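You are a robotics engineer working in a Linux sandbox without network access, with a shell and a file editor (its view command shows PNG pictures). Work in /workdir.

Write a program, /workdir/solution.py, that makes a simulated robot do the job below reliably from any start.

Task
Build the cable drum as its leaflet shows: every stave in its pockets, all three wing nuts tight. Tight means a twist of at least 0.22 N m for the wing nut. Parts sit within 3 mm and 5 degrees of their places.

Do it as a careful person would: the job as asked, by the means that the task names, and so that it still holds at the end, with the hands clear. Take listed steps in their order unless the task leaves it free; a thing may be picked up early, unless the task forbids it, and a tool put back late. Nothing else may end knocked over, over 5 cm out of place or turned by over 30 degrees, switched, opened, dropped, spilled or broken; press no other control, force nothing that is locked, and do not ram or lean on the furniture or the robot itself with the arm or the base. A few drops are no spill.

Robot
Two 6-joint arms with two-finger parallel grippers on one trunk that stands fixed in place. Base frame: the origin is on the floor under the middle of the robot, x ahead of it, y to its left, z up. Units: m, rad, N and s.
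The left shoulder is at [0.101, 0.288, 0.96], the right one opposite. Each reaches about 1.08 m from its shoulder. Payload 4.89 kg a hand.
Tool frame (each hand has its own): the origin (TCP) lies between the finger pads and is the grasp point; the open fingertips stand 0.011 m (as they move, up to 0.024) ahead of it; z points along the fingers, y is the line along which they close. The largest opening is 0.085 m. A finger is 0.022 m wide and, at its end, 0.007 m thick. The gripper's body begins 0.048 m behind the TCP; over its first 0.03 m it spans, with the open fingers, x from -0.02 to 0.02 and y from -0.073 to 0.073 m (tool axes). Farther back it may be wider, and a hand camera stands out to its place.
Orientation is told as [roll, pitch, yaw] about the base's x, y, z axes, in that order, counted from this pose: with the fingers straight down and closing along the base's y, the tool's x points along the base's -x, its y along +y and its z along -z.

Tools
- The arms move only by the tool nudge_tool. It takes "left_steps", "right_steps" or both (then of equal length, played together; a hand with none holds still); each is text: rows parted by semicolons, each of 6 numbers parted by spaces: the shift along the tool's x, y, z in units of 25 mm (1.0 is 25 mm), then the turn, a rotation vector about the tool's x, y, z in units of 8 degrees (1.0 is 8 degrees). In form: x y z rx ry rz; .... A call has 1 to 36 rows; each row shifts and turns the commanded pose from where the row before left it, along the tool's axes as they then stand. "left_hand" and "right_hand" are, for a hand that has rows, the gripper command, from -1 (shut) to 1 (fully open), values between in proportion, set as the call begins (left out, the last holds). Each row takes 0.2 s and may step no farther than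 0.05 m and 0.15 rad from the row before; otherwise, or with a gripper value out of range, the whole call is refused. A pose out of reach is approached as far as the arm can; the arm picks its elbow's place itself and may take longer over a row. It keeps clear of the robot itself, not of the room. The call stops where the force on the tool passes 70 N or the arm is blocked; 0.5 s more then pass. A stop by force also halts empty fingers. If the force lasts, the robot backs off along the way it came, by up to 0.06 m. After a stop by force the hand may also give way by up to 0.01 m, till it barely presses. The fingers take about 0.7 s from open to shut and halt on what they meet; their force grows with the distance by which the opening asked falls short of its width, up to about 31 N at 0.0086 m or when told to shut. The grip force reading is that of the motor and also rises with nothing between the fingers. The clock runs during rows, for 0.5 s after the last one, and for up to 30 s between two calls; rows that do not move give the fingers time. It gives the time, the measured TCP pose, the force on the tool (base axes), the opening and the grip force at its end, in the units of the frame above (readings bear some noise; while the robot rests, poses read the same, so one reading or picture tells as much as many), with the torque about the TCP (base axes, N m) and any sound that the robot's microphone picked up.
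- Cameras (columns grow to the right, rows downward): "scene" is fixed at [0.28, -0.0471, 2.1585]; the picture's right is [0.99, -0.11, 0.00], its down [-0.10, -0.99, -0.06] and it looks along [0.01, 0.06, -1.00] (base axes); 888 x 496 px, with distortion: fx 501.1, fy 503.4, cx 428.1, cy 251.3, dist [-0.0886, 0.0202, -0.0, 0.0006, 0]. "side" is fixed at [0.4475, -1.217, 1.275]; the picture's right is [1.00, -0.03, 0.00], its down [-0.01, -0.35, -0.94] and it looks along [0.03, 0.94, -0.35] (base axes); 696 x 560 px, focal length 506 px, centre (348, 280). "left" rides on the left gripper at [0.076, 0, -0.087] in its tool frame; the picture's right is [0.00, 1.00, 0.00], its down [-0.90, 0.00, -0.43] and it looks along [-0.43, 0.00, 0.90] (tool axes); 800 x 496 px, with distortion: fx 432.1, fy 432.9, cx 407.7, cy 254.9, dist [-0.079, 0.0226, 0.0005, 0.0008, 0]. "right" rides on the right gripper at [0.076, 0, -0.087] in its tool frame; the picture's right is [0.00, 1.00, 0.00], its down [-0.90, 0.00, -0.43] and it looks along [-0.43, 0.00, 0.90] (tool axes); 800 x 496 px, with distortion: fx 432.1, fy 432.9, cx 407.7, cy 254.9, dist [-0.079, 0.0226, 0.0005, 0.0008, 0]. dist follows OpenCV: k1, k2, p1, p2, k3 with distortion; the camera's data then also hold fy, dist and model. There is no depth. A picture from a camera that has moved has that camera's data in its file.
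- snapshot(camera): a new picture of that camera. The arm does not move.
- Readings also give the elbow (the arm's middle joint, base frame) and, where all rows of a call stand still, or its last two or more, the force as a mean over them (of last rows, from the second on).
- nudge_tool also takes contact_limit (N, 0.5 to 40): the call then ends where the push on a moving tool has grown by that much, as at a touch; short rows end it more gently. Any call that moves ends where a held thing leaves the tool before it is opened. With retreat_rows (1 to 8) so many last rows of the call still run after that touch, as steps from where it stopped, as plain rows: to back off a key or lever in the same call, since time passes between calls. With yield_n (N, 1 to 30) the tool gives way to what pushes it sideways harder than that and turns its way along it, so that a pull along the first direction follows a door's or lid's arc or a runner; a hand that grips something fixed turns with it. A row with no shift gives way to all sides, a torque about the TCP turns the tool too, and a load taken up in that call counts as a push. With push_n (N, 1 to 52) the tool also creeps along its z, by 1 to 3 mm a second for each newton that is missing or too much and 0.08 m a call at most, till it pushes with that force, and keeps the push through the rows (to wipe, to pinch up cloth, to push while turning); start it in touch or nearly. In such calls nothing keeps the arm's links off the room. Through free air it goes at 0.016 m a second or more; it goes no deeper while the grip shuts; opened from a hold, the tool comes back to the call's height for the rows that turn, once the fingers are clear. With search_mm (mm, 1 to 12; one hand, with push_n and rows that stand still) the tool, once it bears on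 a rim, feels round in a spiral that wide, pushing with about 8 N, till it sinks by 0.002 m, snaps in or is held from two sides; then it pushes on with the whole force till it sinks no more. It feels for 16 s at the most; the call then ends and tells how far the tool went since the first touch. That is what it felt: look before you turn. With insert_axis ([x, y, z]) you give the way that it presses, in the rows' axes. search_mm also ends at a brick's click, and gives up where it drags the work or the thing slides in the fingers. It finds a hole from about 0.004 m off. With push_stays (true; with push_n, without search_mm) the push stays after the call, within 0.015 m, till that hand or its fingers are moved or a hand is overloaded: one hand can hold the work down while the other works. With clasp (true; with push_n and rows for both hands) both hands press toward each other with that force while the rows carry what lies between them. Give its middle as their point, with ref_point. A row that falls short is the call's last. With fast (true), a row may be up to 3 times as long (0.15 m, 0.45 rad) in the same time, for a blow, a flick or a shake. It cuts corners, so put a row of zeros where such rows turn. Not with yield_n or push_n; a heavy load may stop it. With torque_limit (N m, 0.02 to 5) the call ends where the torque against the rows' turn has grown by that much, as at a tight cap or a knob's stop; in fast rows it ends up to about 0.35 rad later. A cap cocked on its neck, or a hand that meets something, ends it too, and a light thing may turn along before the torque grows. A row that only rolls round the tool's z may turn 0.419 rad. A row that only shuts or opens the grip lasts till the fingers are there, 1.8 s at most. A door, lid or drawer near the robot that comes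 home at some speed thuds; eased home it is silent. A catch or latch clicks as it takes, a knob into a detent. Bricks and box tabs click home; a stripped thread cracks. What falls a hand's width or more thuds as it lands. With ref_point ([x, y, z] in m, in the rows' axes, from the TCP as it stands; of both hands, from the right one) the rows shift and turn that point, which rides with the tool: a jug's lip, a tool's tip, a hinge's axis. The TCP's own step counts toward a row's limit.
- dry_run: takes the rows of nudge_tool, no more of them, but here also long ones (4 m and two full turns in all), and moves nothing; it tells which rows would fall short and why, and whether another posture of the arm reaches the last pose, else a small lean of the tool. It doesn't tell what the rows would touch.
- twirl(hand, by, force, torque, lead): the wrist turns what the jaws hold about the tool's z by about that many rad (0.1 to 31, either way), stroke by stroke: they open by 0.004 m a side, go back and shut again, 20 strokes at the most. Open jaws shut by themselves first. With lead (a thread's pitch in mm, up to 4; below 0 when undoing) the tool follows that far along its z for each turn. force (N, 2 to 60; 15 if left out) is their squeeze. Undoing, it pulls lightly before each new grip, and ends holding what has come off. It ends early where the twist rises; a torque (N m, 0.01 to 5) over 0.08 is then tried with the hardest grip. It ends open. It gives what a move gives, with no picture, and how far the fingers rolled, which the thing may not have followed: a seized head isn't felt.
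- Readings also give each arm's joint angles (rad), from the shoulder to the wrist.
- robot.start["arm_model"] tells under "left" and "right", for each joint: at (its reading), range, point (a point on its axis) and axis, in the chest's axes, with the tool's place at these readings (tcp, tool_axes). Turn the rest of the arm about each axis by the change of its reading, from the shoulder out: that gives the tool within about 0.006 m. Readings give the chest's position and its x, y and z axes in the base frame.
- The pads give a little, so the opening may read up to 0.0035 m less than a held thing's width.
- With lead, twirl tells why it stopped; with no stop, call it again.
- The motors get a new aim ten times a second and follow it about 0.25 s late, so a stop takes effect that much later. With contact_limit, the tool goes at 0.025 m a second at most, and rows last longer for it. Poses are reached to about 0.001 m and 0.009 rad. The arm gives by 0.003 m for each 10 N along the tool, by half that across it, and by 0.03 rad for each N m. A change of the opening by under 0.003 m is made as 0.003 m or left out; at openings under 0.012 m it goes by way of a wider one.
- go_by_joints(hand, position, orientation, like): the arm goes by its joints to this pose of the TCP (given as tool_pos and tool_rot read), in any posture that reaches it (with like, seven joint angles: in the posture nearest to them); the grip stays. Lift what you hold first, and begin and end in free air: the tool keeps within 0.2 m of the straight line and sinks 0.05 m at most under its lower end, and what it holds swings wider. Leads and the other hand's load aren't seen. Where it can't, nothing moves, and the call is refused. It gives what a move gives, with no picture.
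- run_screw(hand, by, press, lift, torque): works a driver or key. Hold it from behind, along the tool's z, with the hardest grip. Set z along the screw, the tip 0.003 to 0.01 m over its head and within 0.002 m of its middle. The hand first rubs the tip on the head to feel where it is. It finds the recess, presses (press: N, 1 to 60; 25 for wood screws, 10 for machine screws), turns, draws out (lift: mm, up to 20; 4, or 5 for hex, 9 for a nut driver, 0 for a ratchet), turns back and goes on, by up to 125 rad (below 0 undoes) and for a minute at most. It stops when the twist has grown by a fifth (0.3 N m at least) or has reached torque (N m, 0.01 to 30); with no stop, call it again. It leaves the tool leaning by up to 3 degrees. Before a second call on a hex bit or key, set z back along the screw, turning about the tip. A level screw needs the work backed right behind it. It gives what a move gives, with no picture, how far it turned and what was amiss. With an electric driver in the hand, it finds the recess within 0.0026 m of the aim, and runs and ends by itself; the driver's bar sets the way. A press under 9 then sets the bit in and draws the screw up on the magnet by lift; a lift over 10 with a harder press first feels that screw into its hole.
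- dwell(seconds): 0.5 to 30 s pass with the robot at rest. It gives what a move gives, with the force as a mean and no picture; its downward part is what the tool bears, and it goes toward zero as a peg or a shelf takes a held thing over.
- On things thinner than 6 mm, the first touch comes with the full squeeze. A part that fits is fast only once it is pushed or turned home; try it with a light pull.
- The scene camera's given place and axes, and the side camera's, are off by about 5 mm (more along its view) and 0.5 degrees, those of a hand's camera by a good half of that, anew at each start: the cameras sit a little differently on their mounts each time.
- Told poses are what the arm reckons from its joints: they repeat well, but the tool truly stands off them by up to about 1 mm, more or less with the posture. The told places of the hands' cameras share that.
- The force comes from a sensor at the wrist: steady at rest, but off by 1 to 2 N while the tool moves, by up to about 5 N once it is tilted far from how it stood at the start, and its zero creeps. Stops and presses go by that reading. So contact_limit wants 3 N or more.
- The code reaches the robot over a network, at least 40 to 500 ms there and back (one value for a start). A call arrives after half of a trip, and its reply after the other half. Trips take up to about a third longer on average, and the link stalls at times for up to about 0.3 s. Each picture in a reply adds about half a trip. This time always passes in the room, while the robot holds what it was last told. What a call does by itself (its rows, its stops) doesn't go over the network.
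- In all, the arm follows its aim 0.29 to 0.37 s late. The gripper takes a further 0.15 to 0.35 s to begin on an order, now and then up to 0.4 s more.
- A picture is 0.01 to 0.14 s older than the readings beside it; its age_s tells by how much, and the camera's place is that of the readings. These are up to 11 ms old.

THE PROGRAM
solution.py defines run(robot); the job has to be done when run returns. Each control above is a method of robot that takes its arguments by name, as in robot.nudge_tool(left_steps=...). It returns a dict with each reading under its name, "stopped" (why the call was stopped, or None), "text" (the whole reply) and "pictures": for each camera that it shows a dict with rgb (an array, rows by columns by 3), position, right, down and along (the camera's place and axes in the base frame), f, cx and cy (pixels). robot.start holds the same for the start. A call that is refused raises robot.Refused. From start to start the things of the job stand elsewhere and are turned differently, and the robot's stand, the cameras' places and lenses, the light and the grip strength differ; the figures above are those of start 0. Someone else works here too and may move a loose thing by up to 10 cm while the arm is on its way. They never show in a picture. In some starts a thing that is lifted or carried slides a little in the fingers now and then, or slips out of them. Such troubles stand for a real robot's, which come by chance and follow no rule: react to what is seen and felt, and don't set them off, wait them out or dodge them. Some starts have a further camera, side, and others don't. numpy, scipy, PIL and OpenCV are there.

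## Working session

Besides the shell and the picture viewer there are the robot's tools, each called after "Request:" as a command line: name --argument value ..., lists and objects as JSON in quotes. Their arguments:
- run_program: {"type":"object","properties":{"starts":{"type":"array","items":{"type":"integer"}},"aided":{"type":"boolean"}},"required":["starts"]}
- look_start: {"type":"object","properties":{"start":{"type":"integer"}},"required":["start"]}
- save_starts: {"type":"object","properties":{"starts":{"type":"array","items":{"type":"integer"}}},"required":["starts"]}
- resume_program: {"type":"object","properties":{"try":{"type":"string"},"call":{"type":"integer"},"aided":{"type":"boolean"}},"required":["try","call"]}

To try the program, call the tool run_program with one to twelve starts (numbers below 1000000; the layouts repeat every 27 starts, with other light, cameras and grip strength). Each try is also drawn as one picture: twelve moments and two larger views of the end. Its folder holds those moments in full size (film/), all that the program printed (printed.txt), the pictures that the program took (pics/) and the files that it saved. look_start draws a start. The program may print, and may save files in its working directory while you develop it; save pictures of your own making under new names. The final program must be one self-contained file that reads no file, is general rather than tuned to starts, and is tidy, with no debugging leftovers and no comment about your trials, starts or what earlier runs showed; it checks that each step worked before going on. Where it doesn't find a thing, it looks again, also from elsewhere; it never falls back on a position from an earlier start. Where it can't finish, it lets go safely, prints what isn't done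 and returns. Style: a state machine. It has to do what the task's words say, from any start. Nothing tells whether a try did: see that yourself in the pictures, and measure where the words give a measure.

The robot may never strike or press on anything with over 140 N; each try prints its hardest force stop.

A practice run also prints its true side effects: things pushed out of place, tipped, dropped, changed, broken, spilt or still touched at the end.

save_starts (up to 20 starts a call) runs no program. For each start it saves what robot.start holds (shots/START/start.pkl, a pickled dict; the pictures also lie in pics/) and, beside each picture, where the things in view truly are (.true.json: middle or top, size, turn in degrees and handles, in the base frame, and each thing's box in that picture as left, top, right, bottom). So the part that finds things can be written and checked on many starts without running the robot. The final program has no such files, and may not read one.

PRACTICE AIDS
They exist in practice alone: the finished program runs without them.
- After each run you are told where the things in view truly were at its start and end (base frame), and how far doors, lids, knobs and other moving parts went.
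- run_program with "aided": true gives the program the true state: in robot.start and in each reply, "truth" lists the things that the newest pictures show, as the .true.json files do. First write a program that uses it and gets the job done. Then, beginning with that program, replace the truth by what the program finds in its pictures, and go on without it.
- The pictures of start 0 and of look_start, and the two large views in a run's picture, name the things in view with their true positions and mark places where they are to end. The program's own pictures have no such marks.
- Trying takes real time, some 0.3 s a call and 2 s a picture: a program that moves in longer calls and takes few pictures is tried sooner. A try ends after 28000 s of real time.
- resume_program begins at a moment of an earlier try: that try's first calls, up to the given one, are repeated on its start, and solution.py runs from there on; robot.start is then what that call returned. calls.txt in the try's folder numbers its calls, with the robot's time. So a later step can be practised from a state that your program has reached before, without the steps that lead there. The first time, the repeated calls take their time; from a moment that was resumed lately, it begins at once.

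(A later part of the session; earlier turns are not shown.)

```bash
cd /workdir && cat src/c_bench.py
```

```text
# ---------------------------------------------------------------- finding things on the bench
class Plan:
    """A grid laid over the bench."""

    def __init__(self, low, high, cell):
        self.low, self.cell = np.array(low[:2], float), cell
        self.xy = np.stack(np.meshgrid(*(np.arange(low[i], high[i], cell) for i in (0, 1)), indexing="ij"), -1)
        self.shape = self.xy.shape[:2]

    def points(self, z):
        return np.dstack([self.xy, np.full(self.shape, z)])

    def index(self, points):
        cells = np.round((np.asarray(points)[..., :2] - self.low) / self.cell).astype(int)
        return np.clip(cells[..., 0], 0, self.shape[0] - 1), np.clip(cells[..., 1], 0, self.shape[1] - 1)

    def offsets(self, reach):
        steps = np.arange(-int(reach / self.cell) - 1, int(reach / self.cell) + 2) * self.cell
        return np.stack(np.meshgrid(steps, steps, [0.0], indexing="ij"), -1)[:, :, 0]

    def mean(self, image, kernel):
        return cv2.filter2D(image, -1, kernel.astype(np.float32) / kernel.sum(), borderType=cv2.BORDER_CONSTANT)

    def ring_mean(self, image, inner, outer):
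        radius = apart(self.offsets(outer), ORIGIN)
        return self.mean(image, (radius >= inner) & (radius <= outer))

    def grown(self, image, by):
        return cv2.dilate(image, (apart(self.offsets(by), ORIGIN) <= by + 1e-6).astype(np.uint8))

    def room(self, mask):
        """For each cell of a mask, the distance to the nearest cell outside it."""
        return cv2.distanceTransform(mask.astype(np.uint8), cv2.DIST_L2, 5) * self.cell

    def peaks(self, score, least, spacing):
        score, found = score.copy(), []
        while score.max() > least and len(found) < 12:
            found.append(np.unravel_index(score.argmax(), self.shape))
            score[apart(self.xy, self.xy[found[-1]]) < spacing] = -np.inf
        return found

    def heights(self, solids):
        """The top of the highest solid over each cell; 0 where there is none."""
        tops = np.zeros(self.shape, np.float32)
        for corners in sorted(solids, key=lambda c: c[:, 2].max()):
            cells = np.round((corners[:, 1::-1] - self.low[::-1]) / self.cell * 8).astype(np.int32)
            cv2.fillConvexPoly(tops, cv2.convexHull(cells), float(corners[:, 2].max()), shift=3)
        return tops


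REACH_LOW, REACH_HIGH = (0.4, -0.75), (1.3, 0.85)
PLAN = Plan(REACH_LOW, REACH_HIGH, 0.002)
ROUGH = Plan(REACH_LOW, REACH_HIGH, 0.005)


MIDDLE_H = {"nut": NUT_H / 2, "washer": WASHER_T / 2}


class Part:
    def __init__(self, kind, pose):
        self.kind = kind
        self.pose = pose @ Pose(ORIGIN, rx(np.pi)) if kind == "stave" and pose.R[2, 2] < 0 else pose    # its ends are alike

    @property
    def upright(self):
        return self.pose.R[2, 2] > 0.95

    @property
    def is_floor(self):
        """Whether its first piece has a level top on which things may lie."""
        return self.kind in ("base", "rack", "cover") and bool(self.pose.lean < 0.03)

    @property
    def middle(self):
        return self.pose(EZ * MIDDLE_H.get(self.kind, 0))

    @property
    def corners(self):
        return self.pose(np.concatenate(PIECES[self.kind]))


def solids_of(parts):
    return [part.pose(piece) for part in parts for piece in PIECES[part.kind]]


LEVELS = np.arange(0.66, 0.96, 0.0125)


def find_cover(views):
    """The top flange, however it lies: a steel bush in the middle of a wooden disc."""
    bushes = []
    for z in LEVELS:
        grey, warm, _ = gather(views, ROUGH.points(z), "is_grey", "is_warm")
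        likeness = ROUGH.ring_mean(grey, BUSH_BORE, BUSH_R) + ROUGH.ring_mean(warm, 0.03, 0.1)
        bushes += [[*ROUGH.xy[cell], z] for cell in ROUGH.peaks(likeness, 1.1, 0.03)]
    if not bushes:
        return None
    R = np.array([rot(outward(a) * deg(lean)) for lean in (0, 7, 15, 25, 35, 45, 55) for a in angles(1 + min(lean, 15))] * len(bushes))
    p = np.repeat(bushes, len(R) // len(bushes), 0) - R[:, :, 2] * BUSH_H

    def score(p, R):
        inner, outer = (gather(views, placed(p, R, ring(30) * (FLANGE_R + s)), "red")[0] for s in (-0.003, 0.003))
        return (np.clip(inner - outer, -10, 60).mean(1) / 60 + share(views, placed(p, R, ring(12) * 0.11), "is_warm")
                + share(views, placed(p, R, ring(8) * (BUSH_R + BUSH_BORE) / 2 + EZ * BUSH_H), "is_grey"))

    disc = best_fit(fit(views, RIM, pose, (0.004, 0.004, 0.004, 0.03, 0.03, 0)) for _, pose in evolve(score, p, R, 0.006, 0.05, 60)[:4])
    if disc.support < 0.4:
        return None
    holes = np.concatenate([b + np.r_[ring(12) * 0.003, ring(6) * 0.010] for b in BOLTS])
    turns = around(disc.pose, (5, deg(60), deg(1)))
    return turns[share(views, [t(holes) for t in turns], "is_wood").argmin()]


def find_base(views):
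    """The wooden disc that lies flat in these views, at whatever height."""
    scores = []
    for z in LEVELS:
        warm, count = gather(views, ROUGH.points(z), "is_warm")
        wood = (2 * warm - 1) * (count > 0)
        scores.append(ROUGH.ring_mean(wood, FLANGE_R - 0.022, FLANGE_R - 0.003) - ROUGH.ring_mean(wood, FLANGE_R + 0.003, FLANGE_R + 0.022))
    for cell in ROUGH.peaks(np.max(scores, axis=0), 0.7, 0.2):
        guess = Pose([*ROUGH.xy[cell], LEVELS[np.argmax([s[cell] for s in scores])]])
        guess = best_guess(views, RIM, around(guess, (0, 0.018, 0.003), (1, 0.018, 0.003), (2, 0.03, 0.003)), 0.003, 60)
        disc = fit(views, RIM, guess, (0.01, 0.01, 0.01, 0, 0, 0))
        if disc.support > 0.4:
            return turn_of_base(views, disc.pose)
    return None


def turn_of_base(views, disc):
    """The pockets give the turn up to a ninth; the bolts stand in every third gap."""
    guess = best_guess(views, POCKET_RING, around(disc, (5, deg(20), deg(1))), 0.002)
    base = fit(views, BASE, guess, (0.003, 0.003, 0.003, 0, 0, 0.03), (3, 2)).pose

    def bolts_seen(pose):
        axes = pose(np.concatenate([b + np.outer(np.linspace(0.01, BOLT_H - 0.004, 20), EZ) for b in BOLTS]))
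        total = 0
        for view in views:
            aside = 2 * BOLT_R * unit(np.cross(axes - view.camera.p, EZ))
            on, left, right = (view.sample(view.rgb, view.project(axes + s * aside)) for s in (0, 1, -1))
            ridge = np.minimum(np.linalg.norm(on - left, axis=1), np.linalg.norm(on - right, axis=1))
            total += np.minimum(ridge, 40) @ view.sample(view.shown, view.project(axes))
        return total

    return max((base.spun(deg(a)) for a in (0, 40, 80)), key=bolts_seen)


def find_rack(views, z, last=None):
    """The dark rack, with or without staves in it."""
    grey, mat, bare, _ = gather(views, ROUGH.points(z + RACK_H), "is_grey", "is_mat", "bare")
    dark = ((grey > 0.3) & (mat < 0.1) & (bare < 45)).astype(np.float32)
    guesses = [(np.inf, last)] if last else []
    for yaw in np.arange(0, np.pi, deg(5)):
        beyond = (np.abs(ROUGH.offsets(0.16) @ rz(yaw))[..., :2] - RACK_HALF).max(-1)
        inside, border = beyond < 0, (beyond > 0) & (beyond < 0.02)
        score = np.minimum(2 * ROUGH.mean(dark, inside), 0.8) - 2 * ROUGH.mean(mat, inside) - 2 * ROUGH.mean(dark, border) + ROUGH.mean(mat, border)
        guesses.append((score.max(), Pose([*ROUGH.xy[np.unravel_index(score.argmax(), ROUGH.shape)], z], rz(yaw))))
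    fits = []
    for score, guess in sorted(guesses, key=lambda g: -g[0])[:5]:
        guess = best_guess(views, RACK, around(guess, (0, 0.018, 0.003), (1, 0.018, 0.003), (5, deg(4.5), deg(1.5))), 0.003, 10)
        staves = solids_of(Part("stave", guess @ slot) for slot in SLOTS)
        fits.append(fit([v.behind(staves) for v in views], RACK, guess, (0.005, 0.005, 0, 0, 0, 0.03)))
    best = max(fits, key=lambda f: f.count)
    if best.support < 0.25:
        return None
    guess = best_guess(views, RACKED, around(best.pose, (0, 0.012, 0.002), (1, 0.012, 0.002), (5, deg(3), deg(1))), 0.002, 40)
    return fit(views, RACKED, guess, ON_PLANE, (3, 2)).pose


def rested(kind, R):
    """The pose of a part that is turned so, with its middle over the origin and its lowest point level with it."""
    return Pose(-R[:, 2] * MIDDLE_H.get(kind, 0) * LEVEL - EZ * (np.concatenate(PIECES[kind]) @ R[2]).min(), R)


# A nut comes to rest on its side, upright, on its wing tips, on one wing or upside down.
NUT_RESTS = [rested("nut", R) for R in (rx(deg(90)), rx(0), rx(deg(118)), rx(deg(97)) @ rz(deg(16)), rx(deg(97)) @ rz(deg(-16)),
                                        ry(deg(49)), rx(np.pi))]
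NUT_BODY = np.concatenate([0.75 * piece + 0.25 * piece.mean(0) for piece in PIECES["nut"]])


def fit_nut(views, spot):
    """The nut that rests near this spot of a level surface, in the attitude that suits the pictures best."""
    views = sorted(views, key=lambda v: (gather([v], spot + ring(8) * 0.02)[0].sum() < 4, np.linalg.norm(v.camera.p - spot)))[:3]
    steps = np.arange(-5, 6) * 0.0015
    p = np.tile(spot + box(steps, steps, (0,)), (36, 1))
    R = np.repeat([rz(a) for a in angles(36)], len(steps) ** 2, 0)
    fits = []
    for rank, rest in enumerate(NUT_RESTS):
        body = placed(p, R, rest(NUT_BODY))
        best = (2 * share(views, body, "is_warm") + share(views, body, "is_amber")).argmax()
        guess = Pose(p[best], R[best]) @ rest
        each = [fit([view], NUT, guess, (0.004, 0.004, 0, 0, 0, 0.2), (5, 3, 2), Pose(spot)) for view in views]
        fits.append((sum(f.count * f.support for f in each) * (1.1 if rank < 2 else 1), best_fit(each)))
    return max(fits, key=lambda f: f[0])[1]


def fit_washer(views, spot):
    return best_fit(fit([view], WASHER, Pose(spot), (0.004, 0.004, 0, 0, 0, 0)) for view in views)


def find_small_parts(views, region, z, ground):
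    """Washers and nuts on a level surface of this colour class, the surest first."""
    brass = "is_amber" if ground == "is_wood" else "is_warm"
    plain, grey, warm, count = gather(views, PLAN.points(z + WASHER_T), ground, "is_grey", brass)
    seen = ((count > 0) & region).astype(np.float32)

    def ring_share(image, inner, outer):
        return PLAN.ring_mean(image * seen, inner, outer) / np.maximum(PLAN.ring_mean(seen, inner, outer), 0.4)

    if ground == "is_grey":
        spots = [best_guess(views, in_colour(WASHER), [Pose(p) for p in PLAN.points(z)[region]], 0.0012).p]
    else:
        score = (ring_share(grey, 0.0065, 0.0125) - ring_share(grey, 0.016, 0.02)) * (ring_share(plain, 0.016, 0.022) > 0.4)
        spots = [np.array([*PLAN.xy[cell], z]) for cell in PLAN.peaks(score, 0.5, 0.025)]
    fits = [("washer", fit_washer(views, spot)) for spot in spots]
    score = (ring_share(warm, 0, 0.017) - ring_share(warm, 0.024, 0.028)) * (ring_share(plain, 0.022, 0.028) > 0.4)
    for cell in PLAN.peaks(score, 0.12, 0.035)[:6]:
        weight = warm * seen * (apart(PLAN.xy, PLAN.xy[cell]) < 0.024)
        fits.append(("nut", fit_nut(views, np.array([*np.tensordot(weight, PLAN.xy, 2) / weight.sum(), z]))))
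    return [Part(kind, f.pose) for kind, f in sorted(fits, key=lambda f: -f[1].support) if f.support > 0.55 and f.count > 12]


class StaveSearch:
    """Explains the amber in the pictures stave by stave."""

    HALF = np.array([STAVE_W, STAVE_T, STAVE_L]) / 2
    BODY = box((-0.0195, -0.007, 0.007, 0.0195), (-0.0035, 0.0035), np.linspace(-0.046, 0.046, 6))
    SIGNS = box((-1, 1), (-1, 1), (-1, 1))
    EDGES = np.argwhere(np.tril((SIGNS[:, None] != SIGNS).sum(2) == 1))

    def __init__(self, views, flanges):
        self.views, self.found = views, []
        self.votes = [v.shown * np.where(v.images["is_warm"] > 0, np.where(v.fill(flanges, 2) > 0, v.images["amber"], 1), -2) for v in views]
        self.tones = [np.log(v.rgb[..., 0] + 10) for v in views]
        self.fresh = [v.shown.copy() for v in views]

    def accept(self, pose):
        """What this stave explains counts for less from now on."""
        self.found.append(pose)
        for view, votes, fresh in zip(self.views, self.votes, self.fresh):
            np.minimum(votes, 1 - 0.6 * view.fill([pose(stave_corners())], 2), out=votes)
            cv2.polylines(fresh, view.project(pose(self.SIGNS * self.HALF))[self.EDGES].round().astype(np.int32), False, 0, 5)

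    def by_colour(self, points):
        total = count = 0
        for view, votes in zip(self.views, self.votes):
            pixels = view.project(points)
            total, count = total + view.sample(votes, pixels).mean(-1), count + view.sample(view.shown, pixels).mean(-1)
        return total / np.maximum(count, min(3, len(self.views) - 0.5))

    def by_edges(self, p, R):
        corners, total, count = placed(p, R, self.SIGNS * (self.HALF - 0.0004)), 0, 0
        for view, tone, fresh in zip(self.views, self.tones, self.fresh):
            eye = np.einsum("ni,nij->nj", view.camera.p - p, R)
            a, b = view.project(corners)[:, self.EDGES].astype(np.float32).transpose(2, 0, 1, 3)
            length = np.linalg.norm(b - a, axis=2) + 0.01
            weight = np.tile(np.sqrt(length) * (eye[:, None] * self.SIGNS[self.EDGES].mean(1) > self.HALF).any(2), 4)
            across = np.tile((b - a)[..., ::-1] * np.float32((2, -2)) / length[..., None], (4, 1))
            pixels = np.concatenate([a + (b - a) * t for t in (0.12, 0.37, 0.63, 0.88)], axis=1)
            step = np.minimum(4 * np.abs(view.sample(tone, pixels + across) - view.sample(tone, pixels - across)), 1)
            total = total + np.average(step * view.sample(fresh, pixels), 1, weight + 1e-6)
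            count = count + np.average(view.sample(view.shown, pixels), 1, weight + 1e-6)
        return total / np.maximum(count, min(3, len(self.views) - 0.5))

    def standing_in(self, place, lean):
        """The pose of the stave in a slot or a pocket, where it stands straight or leans by this much; None if there is none."""
        poses = [place @ Pose(EZ * -0.042, rx(a)) @ Pose(EZ * 0.042) for a in (0, lean, -lean)]
        p, R = np.array([pose.p for pose in poses]), np.array([pose.R for pose in poses])
        colour = self.by_colour(placed(p, R, self.BODY[self.BODY[:, 2] > -0.035]))
        return poses[np.argmax(colour + self.by_edges(p, R) + (0.05, 0, 0))] if colour.max() > 0.62 else None

    def stray(self, floor, region):
        """The pose of one more stave, which rests anyhow on this height map; None if there is none."""
        rng, ground = np.random.default_rng(0), floor[region].min()
        cells = np.concatenate([ROUGH.points(z)[region[PLAN.index(ROUGH.xy)]] for z in ground + np.arange(0.006, 0.125, 0.008)])
        cells = cells[cells[:, 2] > floor[PLAN.index(cells)]]
        cells = cells[np.concatenate([self.by_colour(c[:, None]) for c in np.array_split(cells, len(cells) // 20000 + 1)]) > 0.45]
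        if len(cells) < 10:
            return None
        R = Rotation.from_quat(rng.normal(size=(15000, 4))).as_matrix()
        for k, attitude in enumerate((rx(0), rx(np.pi / 2), ry(np.pi / 2))):
            R[k::6] = Rotation.from_rotvec(rng.uniform(0, np.pi, (2500, 1)) * EZ).as_matrix() @ attitude
        p = cells[rng.integers(len(cells), size=len(R))] + R[:, :, 2] * rng.uniform(-0.035, 0.035, (len(R), 1))

        def score(p, R):
            body = placed(p, R, self.BODY)
            over = body[..., 2] - floor[PLAN.index(body)]
            sunk, afloat = np.maximum(-over, 0).mean(1), np.maximum(over.min(1) - 0.005, 0)
            shared = sum((np.abs(other.inv()(body)) < self.HALF + 0.001).all(2).mean(1) for other in self.found)
            return self.by_colour(body) + self.by_edges(p, R) - 90 * sunk - 3 * afloat - shared - 2 * (~region[PLAN.index(body)]).mean(1)

        distinct = []
        for value, pose in evolve(score, p, R, 0.007, 0.2):
            if all(np.linalg.norm(pose.p - other.p) > 0.004 or np.abs(pose.R.T @ other.R).diagonal().min() < 0.99 for _, other in distinct):
                distinct.append((value, pose))
        views = [v.behind([other(stave_corners()) for other in self.found], 0) for v in self.views]
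        fits = [(value, fit(views, STAVE_CLOSE, pose, [0.002] * 3 + [0.04] * 3, (3, 2))) for value, pose in distinct[:8]]
        value, best = max(fits, key=lambda f: f[0] + f[1].support)
        return best.pose if value > 0.9 and best.support > 0.42 else None
```

```bash
cd /workdir && cat src/d_world.py
```

```text
# ---------------------------------------------------------------- what is known of the bench
class Bench:
    """Where the things are and how far the work has come."""

    def __init__(self):
        self.z, self.z_felt = None, False
        self.base = self.cover = self.rack = None
        self.cover_home = None
        self.loose = []                     # staves, washers and nuts that are not built in yet
        self.table = self.clutter = None    # maps: the bench top, and the heights of things unknown
        self.fixtures = None                # map: the bulky things that stood there from the beginning
        self.failed_grasps = []
        self.filled = set()                 # pockets with a stave
        self.covered = False
        self.washered, self.nutted, self.snug, self.tight = set(), set(), set(), set()      # bolts

    def pocket(self, index):
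        return self.base.pose @ POCKETS[index]

    def on_bolt(self, index, height=0.0):
        """A pose on a bolt's axis, so high over the top flange."""
        return self.base.pose @ Pose(BOLTS[index] + EZ * (COVER_H + height))

    def spare(self, *kinds):
        return [part for part in self.loose if part.kind in kinds]

    def missing(self, kind):
        built, needed = {"stave": (self.filled, POCKETS), "washer": (self.washered, BOLTS), "nut": (self.nutted, BOLTS)}[kind]
        return len(needed) - len(built) - len(self.spare(kind))

    def seated(self):
        return [Part("stave", self.pocket(i)) for i in self.filled]

    def fastened(self):
        return [Part("washer", self.on_bolt(i)) for i in self.washered] + [Part("nut", self.on_bolt(i, WASHER_T)) for i in self.nutted]

    def parts(self):
        return [p for p in (self.base, self.cover, self.rack) if p] + self.seated() + self.fastened() + self.loose

    def racked(self, part):
        return part.pose.lean < 0.02 and min(np.linalg.norm(self.rack.pose(slot.p) - part.middle) for slot in SLOTS) < 0.004

    @property
    def cover_in_the_way(self):
        return not self.covered and apart(self.cover.middle, self.base.middle) < 2 * FLANGE_R - 0.01

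    def height_for(self, hang=0.0):
        """How high the TCP travels, with so much hanging under it."""
        top = max(self.z + FLANGE_T + BOLT_H, *(part.corners[:, 2].max() for part in self.loose + [self.cover]))
        return top + 0.015 + max(hang, 0.05)

    @property
    def progress(self):
        return self.covered + sum(map(len, (self.filled, self.washered, self.nutted, self.snug, self.tight)))

    def next_pocket(self):
        """The staves go in side by side, beginning on the robot's right."""
        vacant = [i for i in range(len(POCKETS)) if i not in self.filled and all(apart(p.middle, self.pocket(i).p) > 0.025 for p in self.loose)]
        if not vacant:
            raise Trouble("the pockets are blocked")
        return min(vacant, key=lambda i: ((i - 1) % len(POCKETS) not in self.filled, self.pocket(i).p[1]))

    # ------------------------------------------------------------ surveys
    def update(self, views):
        self.update_flanges(views)
        self.update_rack([v.behind(solids_of([self.base, self.cover] + self.seated())) for v in views])
        self.loose = []
        if self.covered:
            self.update_bolts(views)
        elif not self.cover_in_the_way:
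            self.update_staves(views)
        self.update_maps(views)
        self.update_small_parts(views)
        self.update_maps(views)

    def update_flanges(self, views):
        cover = find_cover(views)
        if cover is None:
            raise Trouble("the top flange is not in sight")
        if self.covered and cover.lean < 0.04 and abs(cover.p[2] - self.on_bolt(0).p[2]) < 0.005:
            self.move_drum(cover)
            return
        self.covered = False
        cover = fit(views, COVER, cover, (0.003, 0.003, 0.003, 0.02, 0.02, 0.03), (3, 2)).pose
        self.cover = Part("cover", Pose(cover.p, rz(cover.yaw)) if cover.lean < 0.025 else cover)
        self.cover_home = self.cover_home or self.cover.pose
        if self.base and self.cover_in_the_way:
            return
        views = [v.behind(solids_of([self.cover])) for v in views]
        base = find_base(views)
        if base is None:
            raise Trouble("the base flange is not in sight")
        if not self.z_felt:
            self.z = base.p[2] - FLANGE_T
        if self.filled and apart(base.p, self.base.middle) < 0.006:
            self.refit_bolts(views)
        else:
            self.base, self.filled = Part("base", base.at_height(self.z + FLANGE_T)), set()
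            self.refit_base(views, least=0.2)

    def update_rack(self, views):
        rack = find_rack(views, self.z, self.rack and self.rack.pose.at_height(self.z))
        if rack is None and self.rack is None:
            raise Trouble("the stave rack is not in sight")
        self.rack = Part("rack", rack or self.rack.pose)

    def update_staves(self, views):
        """Only a stave that stands straight in its pocket counts as set; one that leans there is loose."""
        search = StaveSearch([v.behind(solids_of([self.base])[1:], 1) for v in views], [solids_of([p])[0] for p in (self.base, self.cover)])
        poses = {i: search.standing_in(self.pocket(i), deg(12.5)) for i in range(len(POCKETS))}
        self.filled = {i for i, pose in poses.items() if pose and pose.lean < 0.01}
        self.loose += [Part("stave", pose) for i, pose in poses.items() if pose and i not in self.filled]
        self.loose += [Part("stave", pose) for pose in (search.standing_in(self.rack.pose @ slot, deg(9)) for slot in SLOTS) if pose]
        if self.missing("stave") > 0:
            self.update_maps(views)
            floor = np.maximum(self.z, PLAN.heights([solids_of([part])[0] for part in self.parts() if part.is_floor]))
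            for part in self.seated() + self.loose:
                search.accept(part.pose)
            while self.missing("stave") > 0 and (pose := search.stray(floor, self.table & ~self.fixtures)):
                search.accept(pose)
                self.loose.append(Part("stave", pose))

    def update_bolts(self, views):
        def having(colour, height, radius):
            return {i for i in range(len(BOLTS)) if share(views, self.on_bolt(i, height)(ring(12) * radius), colour) > 0.4}

        self.washered = having("is_grey", WASHER_T, 0.0115)
        self.nutted = having("is_amber", BOLT_OUT - 0.0015, 0.006)
        self.snug &= self.nutted
        self.tight &= self.nutted

    def update_small_parts(self, views):
        """Look on the mat, and for what is still missing on the flanges and on the rack."""
        grounds = [(None, self.z, "is_mat"), (self.cover, self.cover.middle[2], "is_wood"), (self.rack, self.z + RACK_H, "is_grey")]
        for part, z, colour in grounds + [(self.base, self.z + FLANGE_T, "is_wood")]:
            if self.missing("washer") <= 0 and self.missing("nut") <= 0:
                break
            region = PLAN.heights(solids_of([part])) > 0 if part else PLAN.room(self.table) > 0.006
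            hiding = [solid for solid in solids_of(self.parts()) if solid[:, 2].max() > z + 0.003]
            for found in find_small_parts([v.behind(hiding) for v in views], region, z, colour):
                if self.missing(found.kind) > 0:
                    self.loose.append(found)

    def update_maps(self, views):
        """Whatever is on the bench and is neither mat nor a known part is taken to rise steeply from its edge."""
        solids = solids_of(self.parts())
        mat = gather([v.behind(solids) for v in views], PLAN.points(self.z), "is_mat")[0] > 0.45
        known = mat | (PLAN.grown(PLAN.heights(solids), 0.006) > 0)
        _, labels = cv2.connectedComponents((PLAN.room(known) > 0.012).astype(np.uint8))
        top = PLAN.grown((labels == labels[PLAN.index(self.base.middle)]).astype(np.uint8), 0.012)
        self.table = cv2.fillConvexPoly(np.zeros_like(top), cv2.convexHull(cv2.findNonZero(top)), 1) > 0
        unknown = ~known & (PLAN.room(self.table) > 0.01)
        unknown &= PLAN.grown((PLAN.room(unknown) > 0.005).astype(np.uint8), 0.008) > 0
        self.clutter = unknown * (self.z + np.minimum(0.01 + 2 * PLAN.room(~known), 0.28)).astype(np.float32)
        if self.fixtures is None:
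            self.fixtures = unknown & (PLAN.grown((PLAN.room(unknown) > 0.035).astype(np.uint8), 0.06) > 0)

    # ------------------------------------------------------------ close looks
    def move_drum(self, pose):
        """Follow the drum to where it is seen, keeping the numbers of its bolts and pockets."""
        turn = wrap(pose.yaw - self.base.pose.yaw, deg(120))
        self.base.pose = Pose([*pose.p[:2], self.z + FLANGE_T], self.base.pose.R @ rz(turn))
        if self.covered:
            self.cover.pose = self.base.pose.raised(COVER_H)

    def refit_base(self, views, hiding=(), least=0.3):
        views = [v.behind(solids_of([self.base])[1:] + solids_of(self.seated() + list(hiding))) for v in views]
        found = fit(views, BASE, self.base.pose, (0.004, 0.004, 0.001, 0, 0, 0.05), (9, 5, 2))
        if found.support < least or found.count < 40:
            raise Trouble("the base flange is not where it was")
        self.move_drum(found.pose)

    def refit_bolts(self, views):
        """Follow the base by the tips of its bolts, which no stave hides."""
        guesses = around(self.base.pose, (0, 0.006, 0.001), (1, 0.006, 0.001), (5, deg(7), deg(1)))
        found = fit(views, BOLT_ENDS, best_guess(views, BOLT_ENDS, guesses, 0.001), ON_PLANE, (3, 2))
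        if found.support < 0.3 or found.count < 20:
            raise Trouble("the bolts are not where they were")
        self.move_drum(found.pose)

    def refit_drum(self, view):
        """Follow the closed drum by its top flange."""
        found = fit([view.behind(solids_of(self.fastened()))], COVER, self.cover.pose, (0.004, 0.004, 0.002, 0.005, 0.005, 0.01), (9, 5, 2))
        if found.support < 0.3 or found.count < 15 or abs(found.pose.p[2] - self.cover.middle[2]) > 0.004:
            raise Trouble("the top flange does not sit on the drum")
        self.move_drum(found.pose)

    def refit(self, part, view):
        """Find a loose part or the top flange again in a close picture."""
        eye, frame = view.camera.p, Pose(part.middle)
        views = [view.behind([solid for solid in solids_of(p for p in self.parts() if p is not part)
                              if solid[:, 2].max() > frame.p[2] and np.linalg.norm(solid.mean(0) - eye) < np.linalg.norm(frame.p - eye)])]
        shape = {"stave": STAVE_CLOSE, "nut": NUT, "washer": WASHER, "cover": COVER}[part.kind]
        guess = best_guess(views, shape, around(part.pose, (0, 0.007, 0.001), (1, 0.007, 0.001), frame=frame), 0.001)
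        found = track(views, shape, guess, ON_PLANE * (1, 1, 0, 0, 0, part.kind != "washer"), frame)
        if part.kind == "nut":
            other = fit_nut(views, np.array([*found.pose(EZ * NUT_H / 2)[:2], part.corners[:, 2].min()]))
            found = other if other.count * other.support > 1.25 * found.count * found.support else found
        if found.support < 0.45 or found.count < 10:
            raise Trouble(f"the {part.kind} is not where it was")
        return found.pose

    def find_bolt(self, index, view):
        """Where a bolt's axis meets the top flange, from a close picture of its end or of its washer."""
        shape = WASHER if index in self.washered else BOLT_END
        guess = best_guess([view], shape, around(self.on_bolt(index), (0, 0.006, 0.0005), (1, 0.006, 0.0005)), 0.0007)
        found = track([view], shape, guess, (0.002, 0.002, 0, 0, 0, 0))
        if found.support < 0.25:
            raise Trouble("the bolt is not where it was")
        return found.pose

    def find_nut(self, index, view):
        """The pose of the nut on a bolt."""
        guesses = around(self.on_bolt(index, WASHER_T + 0.003), (0, 0.005, 0.001), (1, 0.005, 0.001), (2, 0.004, 0.002))
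        turns = [best_guess([view], NUT, [g.spun(a) for g in guesses], 0.001) for a in angles(36)[:18]]
        found = best_fit(fit([view], NUT, t, (0.001, 0.001, 0.003, 0, 0, 0.1), (4,)) for t in turns)
        found = track([view], NUT, found.pose, (0.001, 0.001, 0.002, 0, 0, 0.1))
        if found.support < 0.45:
            raise Trouble("no nut is seen on the bolt")
        return found.pose
```

```bash
cd /workdir && cat src/e_plan.py src/f_arm.py
```

```text
# ---------------------------------------------------------------- planning grasps and places
def skin(solids, spacing):
    """Points all over the faces of convex solids."""
    points = []
    for corners in solids:
        for a, b, c in corners[ConvexHull(corners).simplices]:
            n = int(max(np.linalg.norm(b - a), np.linalg.norm(c - a)) / spacing) + 1
            points += [a + (b - a) * i / n + (c - a) * j / n for i in range(n + 1) for j in range(n + 1 - i)]
    points = np.array(points)
    return points[np.unique(np.round(points / spacing * 1.5), axis=0, return_index=True)[1]]


BODY_SKIN = skin(BODY, 0.01)
WRIST_SKIN = 0.065 * np.concatenate([ring(12) * np.cos(a) - EZ * np.sin(a) for a in deg([0, 25, 50, 80])])
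MARGINS = (0.008, 0.004, 0.0015)
HOVER = 0.045
Grasp = namedtuple("Grasp", "tool width opening slack", defaults=[0.004])   # slack: how much narrower the part may prove
Transfer = namedtuple("Transfer", "side part grasp goal")                   # without a goal the part is built in


@functools.lru_cache(maxsize=None)
def finger_skin(opening):
    return skin(finger_solids(opening), 0.004)


def lifted(pose, by):
    """The tool pose moved up in the plane of the pads."""
    return pose.moved(unit(EZ - pose.R[2, 1] * pose.R[:, 1]) * by)


def hover(side, pose):
    return drawn_in(side, lifted(pose, HOVER))


class Terrain:
    """The heights that a hand has to stay above."""

    def __init__(self, bench, without=None, reserved=()):
        self.bench, self.height = bench, bench.height_for()
        self.spots = functools.lru_cache(maxsize=None)(self.find_spots)
        parts = [part for part in bench.parts() if part is not without]
        floors = PLAN.heights([solids_of([part])[0] for part in parts if part.is_floor])
        others = [solid for part in parts for solid in solids_of([part])[part.is_floor:]]
        others = np.maximum(bench.clutter, PLAN.heights(others + list(reserved)))
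        self.things = np.maximum(floors, others)
        sides = PLAN.xy[bench.table][:, 1]
        beside = (PLAN.xy[..., 1] > sides.max() + 0.13) | (PLAN.xy[..., 1] < sides.min() - 0.13)
        ground = np.where(beside, 2.0, bench.z * PLAN.grown(bench.table.astype(np.uint8), 0.01))
        self.tops = {m: np.max([ground, PLAN.grown(floors, m), PLAN.grown(others, m) + m], axis=0) for m in MARGINS}

    def clears(self, side, pose, opening, margin):
        wrists = (posture(side, pose).wrists[:, None] + WRIST_SKIN).reshape(-1, 3)
        points = np.r_[pose(finger_skin(round(opening, 3))), pose(BODY_SKIN) - EZ * 0.01, wrists]
        return (points[:, 2] > self.tops[margin][PLAN.index(points)] - 0.0015).all()

    def admits(self, side, pose, opening, margin):
        """Whether the hand can come down to this pose and leave it again."""
        if not reachable(side, pose) or not self.clears(side, pose, opening, margin):
            return False
        low = hover(side, pose)
        high = drawn_in(side, low.at_height(max(low.p[2], self.height)))
        way = [low, high] + [low.moved((end.p - low.p) * t) for end in (pose, high) for t in (0.3, 0.6)]
        return reachable(side, high) and all(self.clears(side, p, opening, margin) for p in way if apart(p.p, pose.p) > 1e-4)

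    def find_spots(self, side, near, radius):
        """Free places on the mat within easy reach, the best first."""
        low = PLAN.room((self.things == 0) & self.bench.table)
        tall = PLAN.room(self.things < self.bench.z + 0.05)
        cost = apart(PLAN.xy, near) - 4 * np.minimum(low, radius + 0.04) - 2 * np.minimum(tall, 0.14)
        suits = (low > radius + 0.014) & (tall > 0.08) & (distance_from(side, PLAN.xy) < 0.82)
        return [np.array([*PLAN.xy[cell], self.bench.z]) for cell in PLAN.peaks(np.where(suits, 2 - cost, 0), 0, 0.04)]


def low_grasp(point, axis, tilt, width, play=0.012):
    """Close along this axis on a point, with the pads' lowest corner 7 mm under it."""
    inset = np.interp(abs(tilt), deg([0, 30, 45, 60]), [FINGER_HALF, 0.007, 0.00535, 0.00406])
    back = (0.007 - inset * np.sin(abs(tilt))) / np.cos(tilt)
    R = rz(heading(axis) - np.pi / 2) @ rx(np.arcsin(axis[2])) @ facing(0, tilt)
    return Grasp(Pose(point - R @ (np.sign(tilt) * (FINGER_HALF - inset), 0, fingertip(width) - back), R), width, width + play)


def fitting_grasps(part):
    """Grasps from above, in which the part can be built in."""
    if part.kind == "cover":
        grasps = [low_grasp(EZ * 0.0095, outward(deg(90 + a) - part.pose.yaw), deg(t), 2 * BUSH_R, 0.02)
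                  for t in (0, 20) for a in (0, 30, -30, 60, -60)]
    elif not part.upright:
        grasps = []
    elif part.kind == "washer":
        grasps = [low_grasp(EZ * WASHER_T, axis, 0, 2 * WASHER_R) for axis in ring(12)]
    elif part.kind == "nut":
        grasps = [low_grasp(EZ * 0.0115, axis, 0, NUT_SPAN) for axis in ring(2)]
    else:
        grasps = [Grasp(Pose((aside, 0, STAVE_L / 2 + up), facing(a, deg(t))), STAVE_T, opening)
                  for up, opening, asides in ((0, 0.03, [0]), (0.008, 0.021, [0, 0.012, -0.012])) for aside in asides
                  for t in (0, 7, -7, 14, -14) for a in angles(2)]
    return [grasp._replace(tool=part.pose @ grasp.tool) for grasp in grasps]


def carrying_grasps(part):
    """Any grasps of a loose part, the safest first."""
    pose, lowest = part.pose, part.corners[:, 2].min() + 0.008

    def low(points, axes, tilts, width):
        return [low_grasp(np.maximum(p, (-np.inf, -np.inf, lowest)), s * axis, deg(t), width)
                for p in points for t in tilts for axis in axes for s in (1, -1)]

    def level(axis):
        return [unit(axis * LEVEL)] if abs(axis[2]) < 0.35 else []

    if part.kind == "washer":
        return low([pose.p], ring(18)[:9], (0, -15, -25, -35, -45, 20, -55), 2 * WASHER_R)
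    if part.kind == "nut":
        by_tips = low([pose(EZ * NUT_WIDEST)], level(pose.R[:, 0]), (0, -50, -60, 30, 40, -15, 15, -30, -40), NUT_SPAN)
        narrow = [g._replace(tool=g.tool @ Pose(EX * shift), opening=NUT_SPAN + 0.007) for g in by_tips[:2] for shift in (0, 0.006, -0.006)]
        by_hub = low([pose(EZ * 0.005)], level(pose.R[:, 1]), (0, -25, 25, -45), 2 * NUT_R)
        by_ends = low([part.middle], level(pose.R[:, 2]), (0, -20, 20, -40), NUT_H)
        return by_tips + narrow + by_hub + [g._replace(slack=0.012) for g in by_ends]
    points = [pose(EZ * along) for along in (0, 0.02, -0.02, 0.035, -0.035)]
    grasps = [grasp for axis, width in zip(pose.R.T, (STAVE_W, STAVE_T)) if abs(axis[2]) < 0.75
              for grasp in low(points, [axis], (0, -45, -55, 35, -20, 20, -35, 45), width)]
    grasps = [g for g in grasps if g.tool.inv()(part.corners)[:, 2].min() > -0.04]
    return [g._replace(tool=lifted(g.tool, by)) for by in (0, 0.003) for g in grasps]


def rests(part):
    """The ways in which a part may be put down, in ranks: as it is built in, lying, and as it is."""
    ranks = {"washer": [[rx(0)]],
             "nut": [[rx(0)], [rx(deg(90)), rx(deg(-90))], [part.pose.R]],
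             "stave": [[rx(0), rx(np.pi)], [turn(deg(a)) for turn in (rx, ry) for a in (90, -90)]]}[part.kind]
    return [[rested(part.kind, R) for R in rank] for rank in ranks]


def within(grasp, part, rank):
    """Those of the rests into which the part can be put in this grasp, with the hand off the bench."""
    def stays_off(tool):
        return tool.R[2, 2] < -0.45 and tool(finger_skin(grasp.width))[:, 2].min() > -0.0005 and tool(BODY_SKIN)[:, 2].min() > 0.01

    return [rest for rest in rank if stays_off(rest @ part.pose.inv() @ grasp.tool)]


def untried(bench, grasps):
    return [g for g in grasps if all(np.linalg.norm(g.tool.p - t.p) > 0.004 or g.tool.angle_to(t) > 0.1 for t in bench.failed_grasps)]


def plan_pick(bench, parts, arms):
    """The best of these parts to build in as it stands, with hand and grasp; None if there is none."""
    for margin in MARGINS[:3 if parts and parts[0].kind == "stave" else 2]:
        for part in parts:
            terrain = Terrain(bench, part)
            for side in sides_by_distance(part.middle):
                def cost(grasp):
                    tilt = np.arccos(min(1.0, -grasp.tool.R[:, 2] @ part.pose.R[:, 2]))
                    return 100 * tilt - 5000 * grasp.opening + abs(posture(side, grasp.tool).roll - arms[side].roll)

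                for grasp in sorted(untried(bench, fitting_grasps(part)), key=cost):
                    if terrain.admits(side, grasp.tool, grasp.opening, margin):
                        return Transfer(side, part, grasp, None)
    return None


def placings(terrain, side, part, grasp, rank):
    """Yields poses on free spots of the mat in which the hand can leave the part, the best first."""
    def awkwardness(goal):
        q = posture(side, goal @ hand)
        return abs(q.roll - roll) + 2 * abs(q.bend - np.pi / 2) + 2 * max(q.pitch, 0)

    hand, roll = part.pose.inv() @ grasp.tool, posture(side, grasp.tool).roll
    for rest in within(grasp, part, rank):
        for spot in terrain.spots(side, tuple(part.middle), round(apart(Part(part.kind, rest).corners, ORIGIN).max(), 3)):
            for goal in sorted((Pose(spot, rz(a)) @ rest for a in angles(16)), key=awkwardness):
                if terrain.admits(side, goal @ hand, grasp.opening, MARGINS[0]):
                    yield goal


def resting_place(bench, side, part, grasp):
    """Where to put down a part that a hand holds."""
    if part.kind == "cover":
        return Pose(bench.cover_home.p, rz(part.pose.yaw))
    terrain = Terrain(bench)
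    for rank in rests(part):
        for goal in placings(terrain, side, part, grasp, rank):
            return goal
    raise Trouble(f"there is no room to put the {part.kind} down")


def plan_staging(bench, part, reserved=()):
    """How to bring a part to a free spot: standing it up if that can be done in one go, else a step toward that."""
    here, there, ranks = Terrain(bench, part), Terrain(bench, part, reserved), rests(part)

    def handy(side, staged, rank):
        """Whether the next step can be taken from there."""
        grasps = fitting_grasps(staged) or (g for g in carrying_grasps(staged) if any(within(g, staged, r) for r in ranks[:rank]))
        return any(there.admits(side, g.tool, g.opening, MARGINS[0]) for g in grasps)

    grasps = untried(bench, carrying_grasps(part))
    for margins in (MARGINS[:2], MARGINS[2:]):
        for rank, margin, side in itertools.product(range(len(ranks)), margins, sides_by_distance(part.middle)):
            usable = (g for g in grasps if here.admits(side, g.tool, g.opening, margin) and within(g, part, ranks[rank]))
            for grasp in itertools.islice(usable, 12):
                for goal in itertools.islice(placings(there, side, part, grasp, ranks[rank]), 40):
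                    if handy(side, Part(part.kind, goal), rank):
                        return Transfer(side, part, grasp, goal)
    return None


def plan_clearing(bench, site):
    """Plan to move a part off a flange, out of the base's way, or from where the drum would shut it in; None if none needs it."""
    way = np.linspace(bench.base.middle, site, 12)
    reserved = [cylinder(FLANGE_R, 0, COVER_H, site)] + [cylinder(FLANGE_R + 0.01, -FLANGE_T, 0, p) for p in way]
    for part in sorted(bench.loose, key=lambda p: (-round(p.middle[2], 2), apart(p.middle, site))):
        on_cover = apart(part.middle, bench.cover.middle) < FLANGE_R + 0.01
        near = apart(part.middle, site) < FLANGE_R + (0.05 if part.kind == "washer" else 0.075)
        in_the_way = apart(way, part.middle).min() < FLANGE_R + 0.032 < apart(way[0], part.middle) + 0.002
        if (on_cover or near or in_the_way) and not (part.kind == "stave" and part.upright):
            if transfer := plan_staging(bench, part, reserved):
                return transfer
    return None


def building_site(bench):
    """Where to drag the base so that both hands reach all round it; None if it stands well."""
    others = np.maximum(bench.clutter, PLAN.heights(solids_of([bench.cover, bench.rack])))
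    shortfall = np.max([*(distance_from(side, PLAN.xy) - 0.82 for side in MIRROR),
                        FLANGE_R - 0.006 - PLAN.room(bench.table), FLANGE_R + 0.006 - PLAN.room(others == 0)], axis=0)
    if shortfall[PLAN.index(bench.base.middle)] <= max(0, shortfall.min() + 0.006) + (0.02 if bench.filled else 0):
        return None
    cost = np.maximum(shortfall, -0.012) + 0.02 * apart(PLAN.xy, bench.base.middle) - 0.05 * PLAN.room(bench.table)
    return np.array([*PLAN.xy[np.unravel_index(cost.argmin(), PLAN.shape)], bench.base.middle[2]])


def drag_path(base, handle, site):
    """The base's poses as it is dragged by a point of a bolt: it slides along and turns after the bolt."""
    count = int(np.ceil(apart(base.p, site) / 0.014))
    step, poses = (site - base.p) / count, [base]
    for _ in range(count):
        poses.append(poses[-1].moved(step).spun(np.cross(poses[-1].R @ handle, step)[2] / 0.088 ** 2))
    return poses


def plan_drag(bench, site):
    """Hand, point of a bolt and turn of the tool with which to drag the base to the site."""
    base, terrain = bench.base.pose, Terrain(bench, bench.base)
    handles = sorted(BOLTS + EZ * (BOLT_H + (0.007 if bench.filled else -0.02)), key=lambda h: apart(base(h), site))
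    yaws = sorted(angles(12), key=lambda a: abs(np.cos(a - heading(site - base.p))) + abs(wrap(a)) / 4)
    for tilt, handle in itertools.product(deg([0, 15, 30]), handles[:2]):
        for side, yaw in itertools.product(sides_by_distance(base(handle)), yaws):
            R = facing(yaw, -tilt)
            if all(terrain.admits(side, Pose(end(handle), R), 0.03, MARGINS[1]) for end in (base, drag_path(base, handle, site)[-1])):
                return side, handle, R
    raise Trouble("no hand can get at the base flange")


# ---------------------------------------------------------------- moving an arm
Load = namedtuple("Load", "kind held width")        # held: the part's pose in the tool frame
# How a held part shows, how exactly it is gripped, and the ways (tool axis, reach, step) in which it may slide.
IN_HAND = {"stave": (STAVE_CLOSE, (0.0015, 0.0003, 0.0015, 0.005, 0.02, 0.005),
                     [(0, 0.008, 0.002), (2, 0.015, 0.0015), (4, deg(15), deg(3))]),
           "cover": (COVER, (0.001, 0.0005, 0.001, 0.005, 0.01, 0.03),
                     [(0, 0.006, 0.002), (2, 0.008, 0.002), (4, deg(12), deg(2)), (5, deg(16), deg(2))]),
           "washer": (WASHER, (0.001, 0.0003, 0.0003, 0, 0.005, 0), [(0, 0.008, 0.002)]),
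           "nut": (NUT, (0.001, 0.0005, 0.0005, 0.01, 0.03, 0.03),
                   [(0, 0.006, 0.002), (2, 0.006, 0.002), (3, deg(12), deg(4)), (4, deg(20), deg(5)), (5, deg(12), deg(4))])}


class Arm:
    def __init__(self, robot, side, readings):
        self.robot, self.side, self.readings = robot, side, readings
        self.mount = self.balance = self.load = None

    def reading(self, name):
        return self.readings[f"{self.side}_{name}"]

    @property
    def pose(self):
        return Pose(self.reading("tool_pos"), Rotation.from_euler("xyz", self.reading("tool_rot")).as_matrix() @ DOWN)

    @property
    def roll(self):
        return posture(self.side, self.pose).roll

    @property
    def twist(self):
        """Torque against a clockwise roll."""
        return -self.pose.R[:, 2] @ self.reading("wrist_torque")

    @property
    def carried(self):
        return self.pose @ self.load.held

    def holds(self, width, slack=0.004):
        return width - slack < self.reading("width") < width + 0.002

    def take_over(self, kind, held):
        self.load = Load(kind, held, self.reading("width") + 0.001)

    def aim(self, goal):
        """The tool pose that brings the load to this pose."""
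        return goal @ self.load.held.inv()

    def line(self, start, goal, step):
        """Poses along a straight line, with the wrist rolling the way that its range allows."""
        lean = swing(start.R[:, 2], goal.R[:, 2])
        roll = heading(((rot(lean) @ start.R).T @ goal.R)[:, 0])
        by_wrist = posture(self.side, goal).roll - posture(self.side, start).roll
        roll += 2 * np.pi * np.round((by_wrist - roll) / (2 * np.pi))
        count = int(np.ceil(max(1, np.linalg.norm(goal.p - start.p) / step, np.hypot(np.linalg.norm(lean), roll) / 0.14)))
        return [Pose(start.p + (goal.p - start.p) * t, rot(lean * t) @ start.R @ rz(roll * t))
                for t in np.arange(1, count + 1) / count]

    def play(self, poses, opening=None, **limits):
        """Send the poses as rows. True if one of the limits ended the move; any other stop is trouble."""
        hand = {} if opening is None else {self.side + "_hand": float(np.clip(2 * opening / OPEN - 1, -1, 1))}
        for first in range(0, len(poses), 36):
            batch = poses[first:first + 36]
            steps = [a.inv() @ b for a, b in zip([self.pose] + batch, batch)]
            rows = [np.r_[s.p / 0.025, Rotation.from_matrix(s.R).as_rotvec() / deg(8)] for s in steps]
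            text = ";".join(" ".join(f"{v:.5f}" for v in row) for row in rows)
            self.readings.update(self.robot.nudge_tool(**{self.side + "_steps": text}, **hand, **limits))
            if self.load and not self.holds(self.load.width):
                raise Trouble(f"the {self.load.kind} has slipped")
            if self.readings["stopped"] and not limits:
                raise Trouble(self.readings["stopped"])
            if self.readings["stopped"]:
                return True
        return False

    def move(self, goal, opening=None, step=0.04):
        self.play(self.line(self.pose, goal, step) + [goal], opening)

    def settle(self, goal, within=0.0004):
        """Go to a pose and correct the landing."""
        for _ in range(3):
            if apart(self.pose.p, goal.p) < within and abs(self.pose.p[2] - goal.p[2]) < 0.001 and self.pose.angle_to(goal) < 0.008:
                break
            self.move(goal)

    def travel(self, goal, height, opening=None):
        """Up to the height, across, and down to the goal. The fingers are set only once they are up."""
        up, over = (drawn_in(self.side, p.at_height(max(p.p[2], height))) for p in (self.pose, goal))
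        if opening is not None and abs(opening - self.reading("width")) > 0.003 and up.p[2] > self.pose.p[2] + 0.015:
            self.move(up)
        way = [self.pose] + [up, up] * int(up.p[2] > self.pose.p[2] + 0.003)
        way += [drawn_in(self.side, p) for p in self.line(up, over, 0.04)]
        way += [over] * int(over.p[2] > goal.p[2] + 0.003) + [goal, goal]
        self.play([p for a, b in zip(way, way[1:]) for p in self.line(a, b, 0.045)], opening)
        if np.linalg.norm(self.pose.p - goal.p) > 0.004 or self.pose.angle_to(goal) > 0.03:
            self.move(goal)
        if np.linalg.norm(self.pose.p - goal.p) > 0.004:
            raise Trouble(f"the {self.side} hand fell short")

    def feel(self, goal, force, step=0.003):
        """Go slowly; True if the tool touched something on the way."""
        return self.play(self.line(self.pose, goal, step) + [goal], contact_limit=force)

    def touch_down(self, goal, entry, force):
        """Lower the load from so high over this pose till it bears; gives how far above the pose that is."""
        aim = self.aim(goal)
        if self.pose.p[2] < aim.p[2] + entry - 0.002:
            self.move(self.pose.at_height(aim.p[2] + entry), step=0.01)
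        self.settle(aim.raised(entry), 0.0005)
        self.feel(aim.raised(-0.006), force, 0.002 if entry < 0.005 else 0.003)
        return self.carried.p[2] - goal.p[2]

    def lower(self, goal):
        """Bring the open fingers down round a part."""
        if self.feel(goal, 6, 0.005):
            if self.pose.p[2] > goal.p[2] + 0.0025:
                raise Trouble("the fingers met something on their way down")
            goal = goal.at_height(self.pose.p[2] + 0.0007)
        self.settle(goal, 0.0007)

    def grip(self, opening):
        self.play([self.pose], opening)

    def rise(self):
        """Straight up at first, then as the reach allows."""
        clear, end = lifted(self.pose, 0.018), hover(self.side, self.pose)
        self.play(self.line(self.pose, clear, 0.01) + self.line(clear, end, 0.02) + [end])

    def let_go(self, play=0.012):
        self.load = None
        self.grip(self.reading("width") + play)
        self.rise()

    def turn(self, angle, opening=None, step=0.41, **limits):
        """Set the fingers, then roll about the tool's axis."""
        count = int(np.ceil(abs(angle) / step))
        return self.play([self.pose.spun(angle * k / count) for k in range(opening is None, count + 1)], opening, **limits)

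    def shoot(self):
        return self.robot.snapshot(camera=self.side)["pictures"][self.side], self.pose, self.reading("width")

    def view(self, shot):
        picture, pose, width = shot
        return View(picture, pose, self.mount, width, self.balance)

    def look(self):
        return self.view(self.shoot())

    def calibrate(self, pictures):
        self.mount, self.balance = find_mount(pictures), find_balance(pictures)
        if self.mount is None or self.balance is None:
            self.mount = None
            raise Trouble(f"the {self.side} camera could not be calibrated")

    def check_load(self, view):
        """See how the load sits between the fingers, in case it has slid."""
        shape, slack, slides = IN_HAND[self.load.kind]
        pads = self.pose @ Pose(EZ * 0.015)
        found = track([view], shape, self.carried, slack, pads)
        slid = best_fit(track([view], shape, pose, slack, pads) for span in slides for pose in around(self.carried, span, frame=pads))
        if slid.support > max(0.8, found.support + 0.06):
            found = slid
        if found.support > 0.35:
            self.load = self.load._replace(held=self.pose.inv() @ found.pose)
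```

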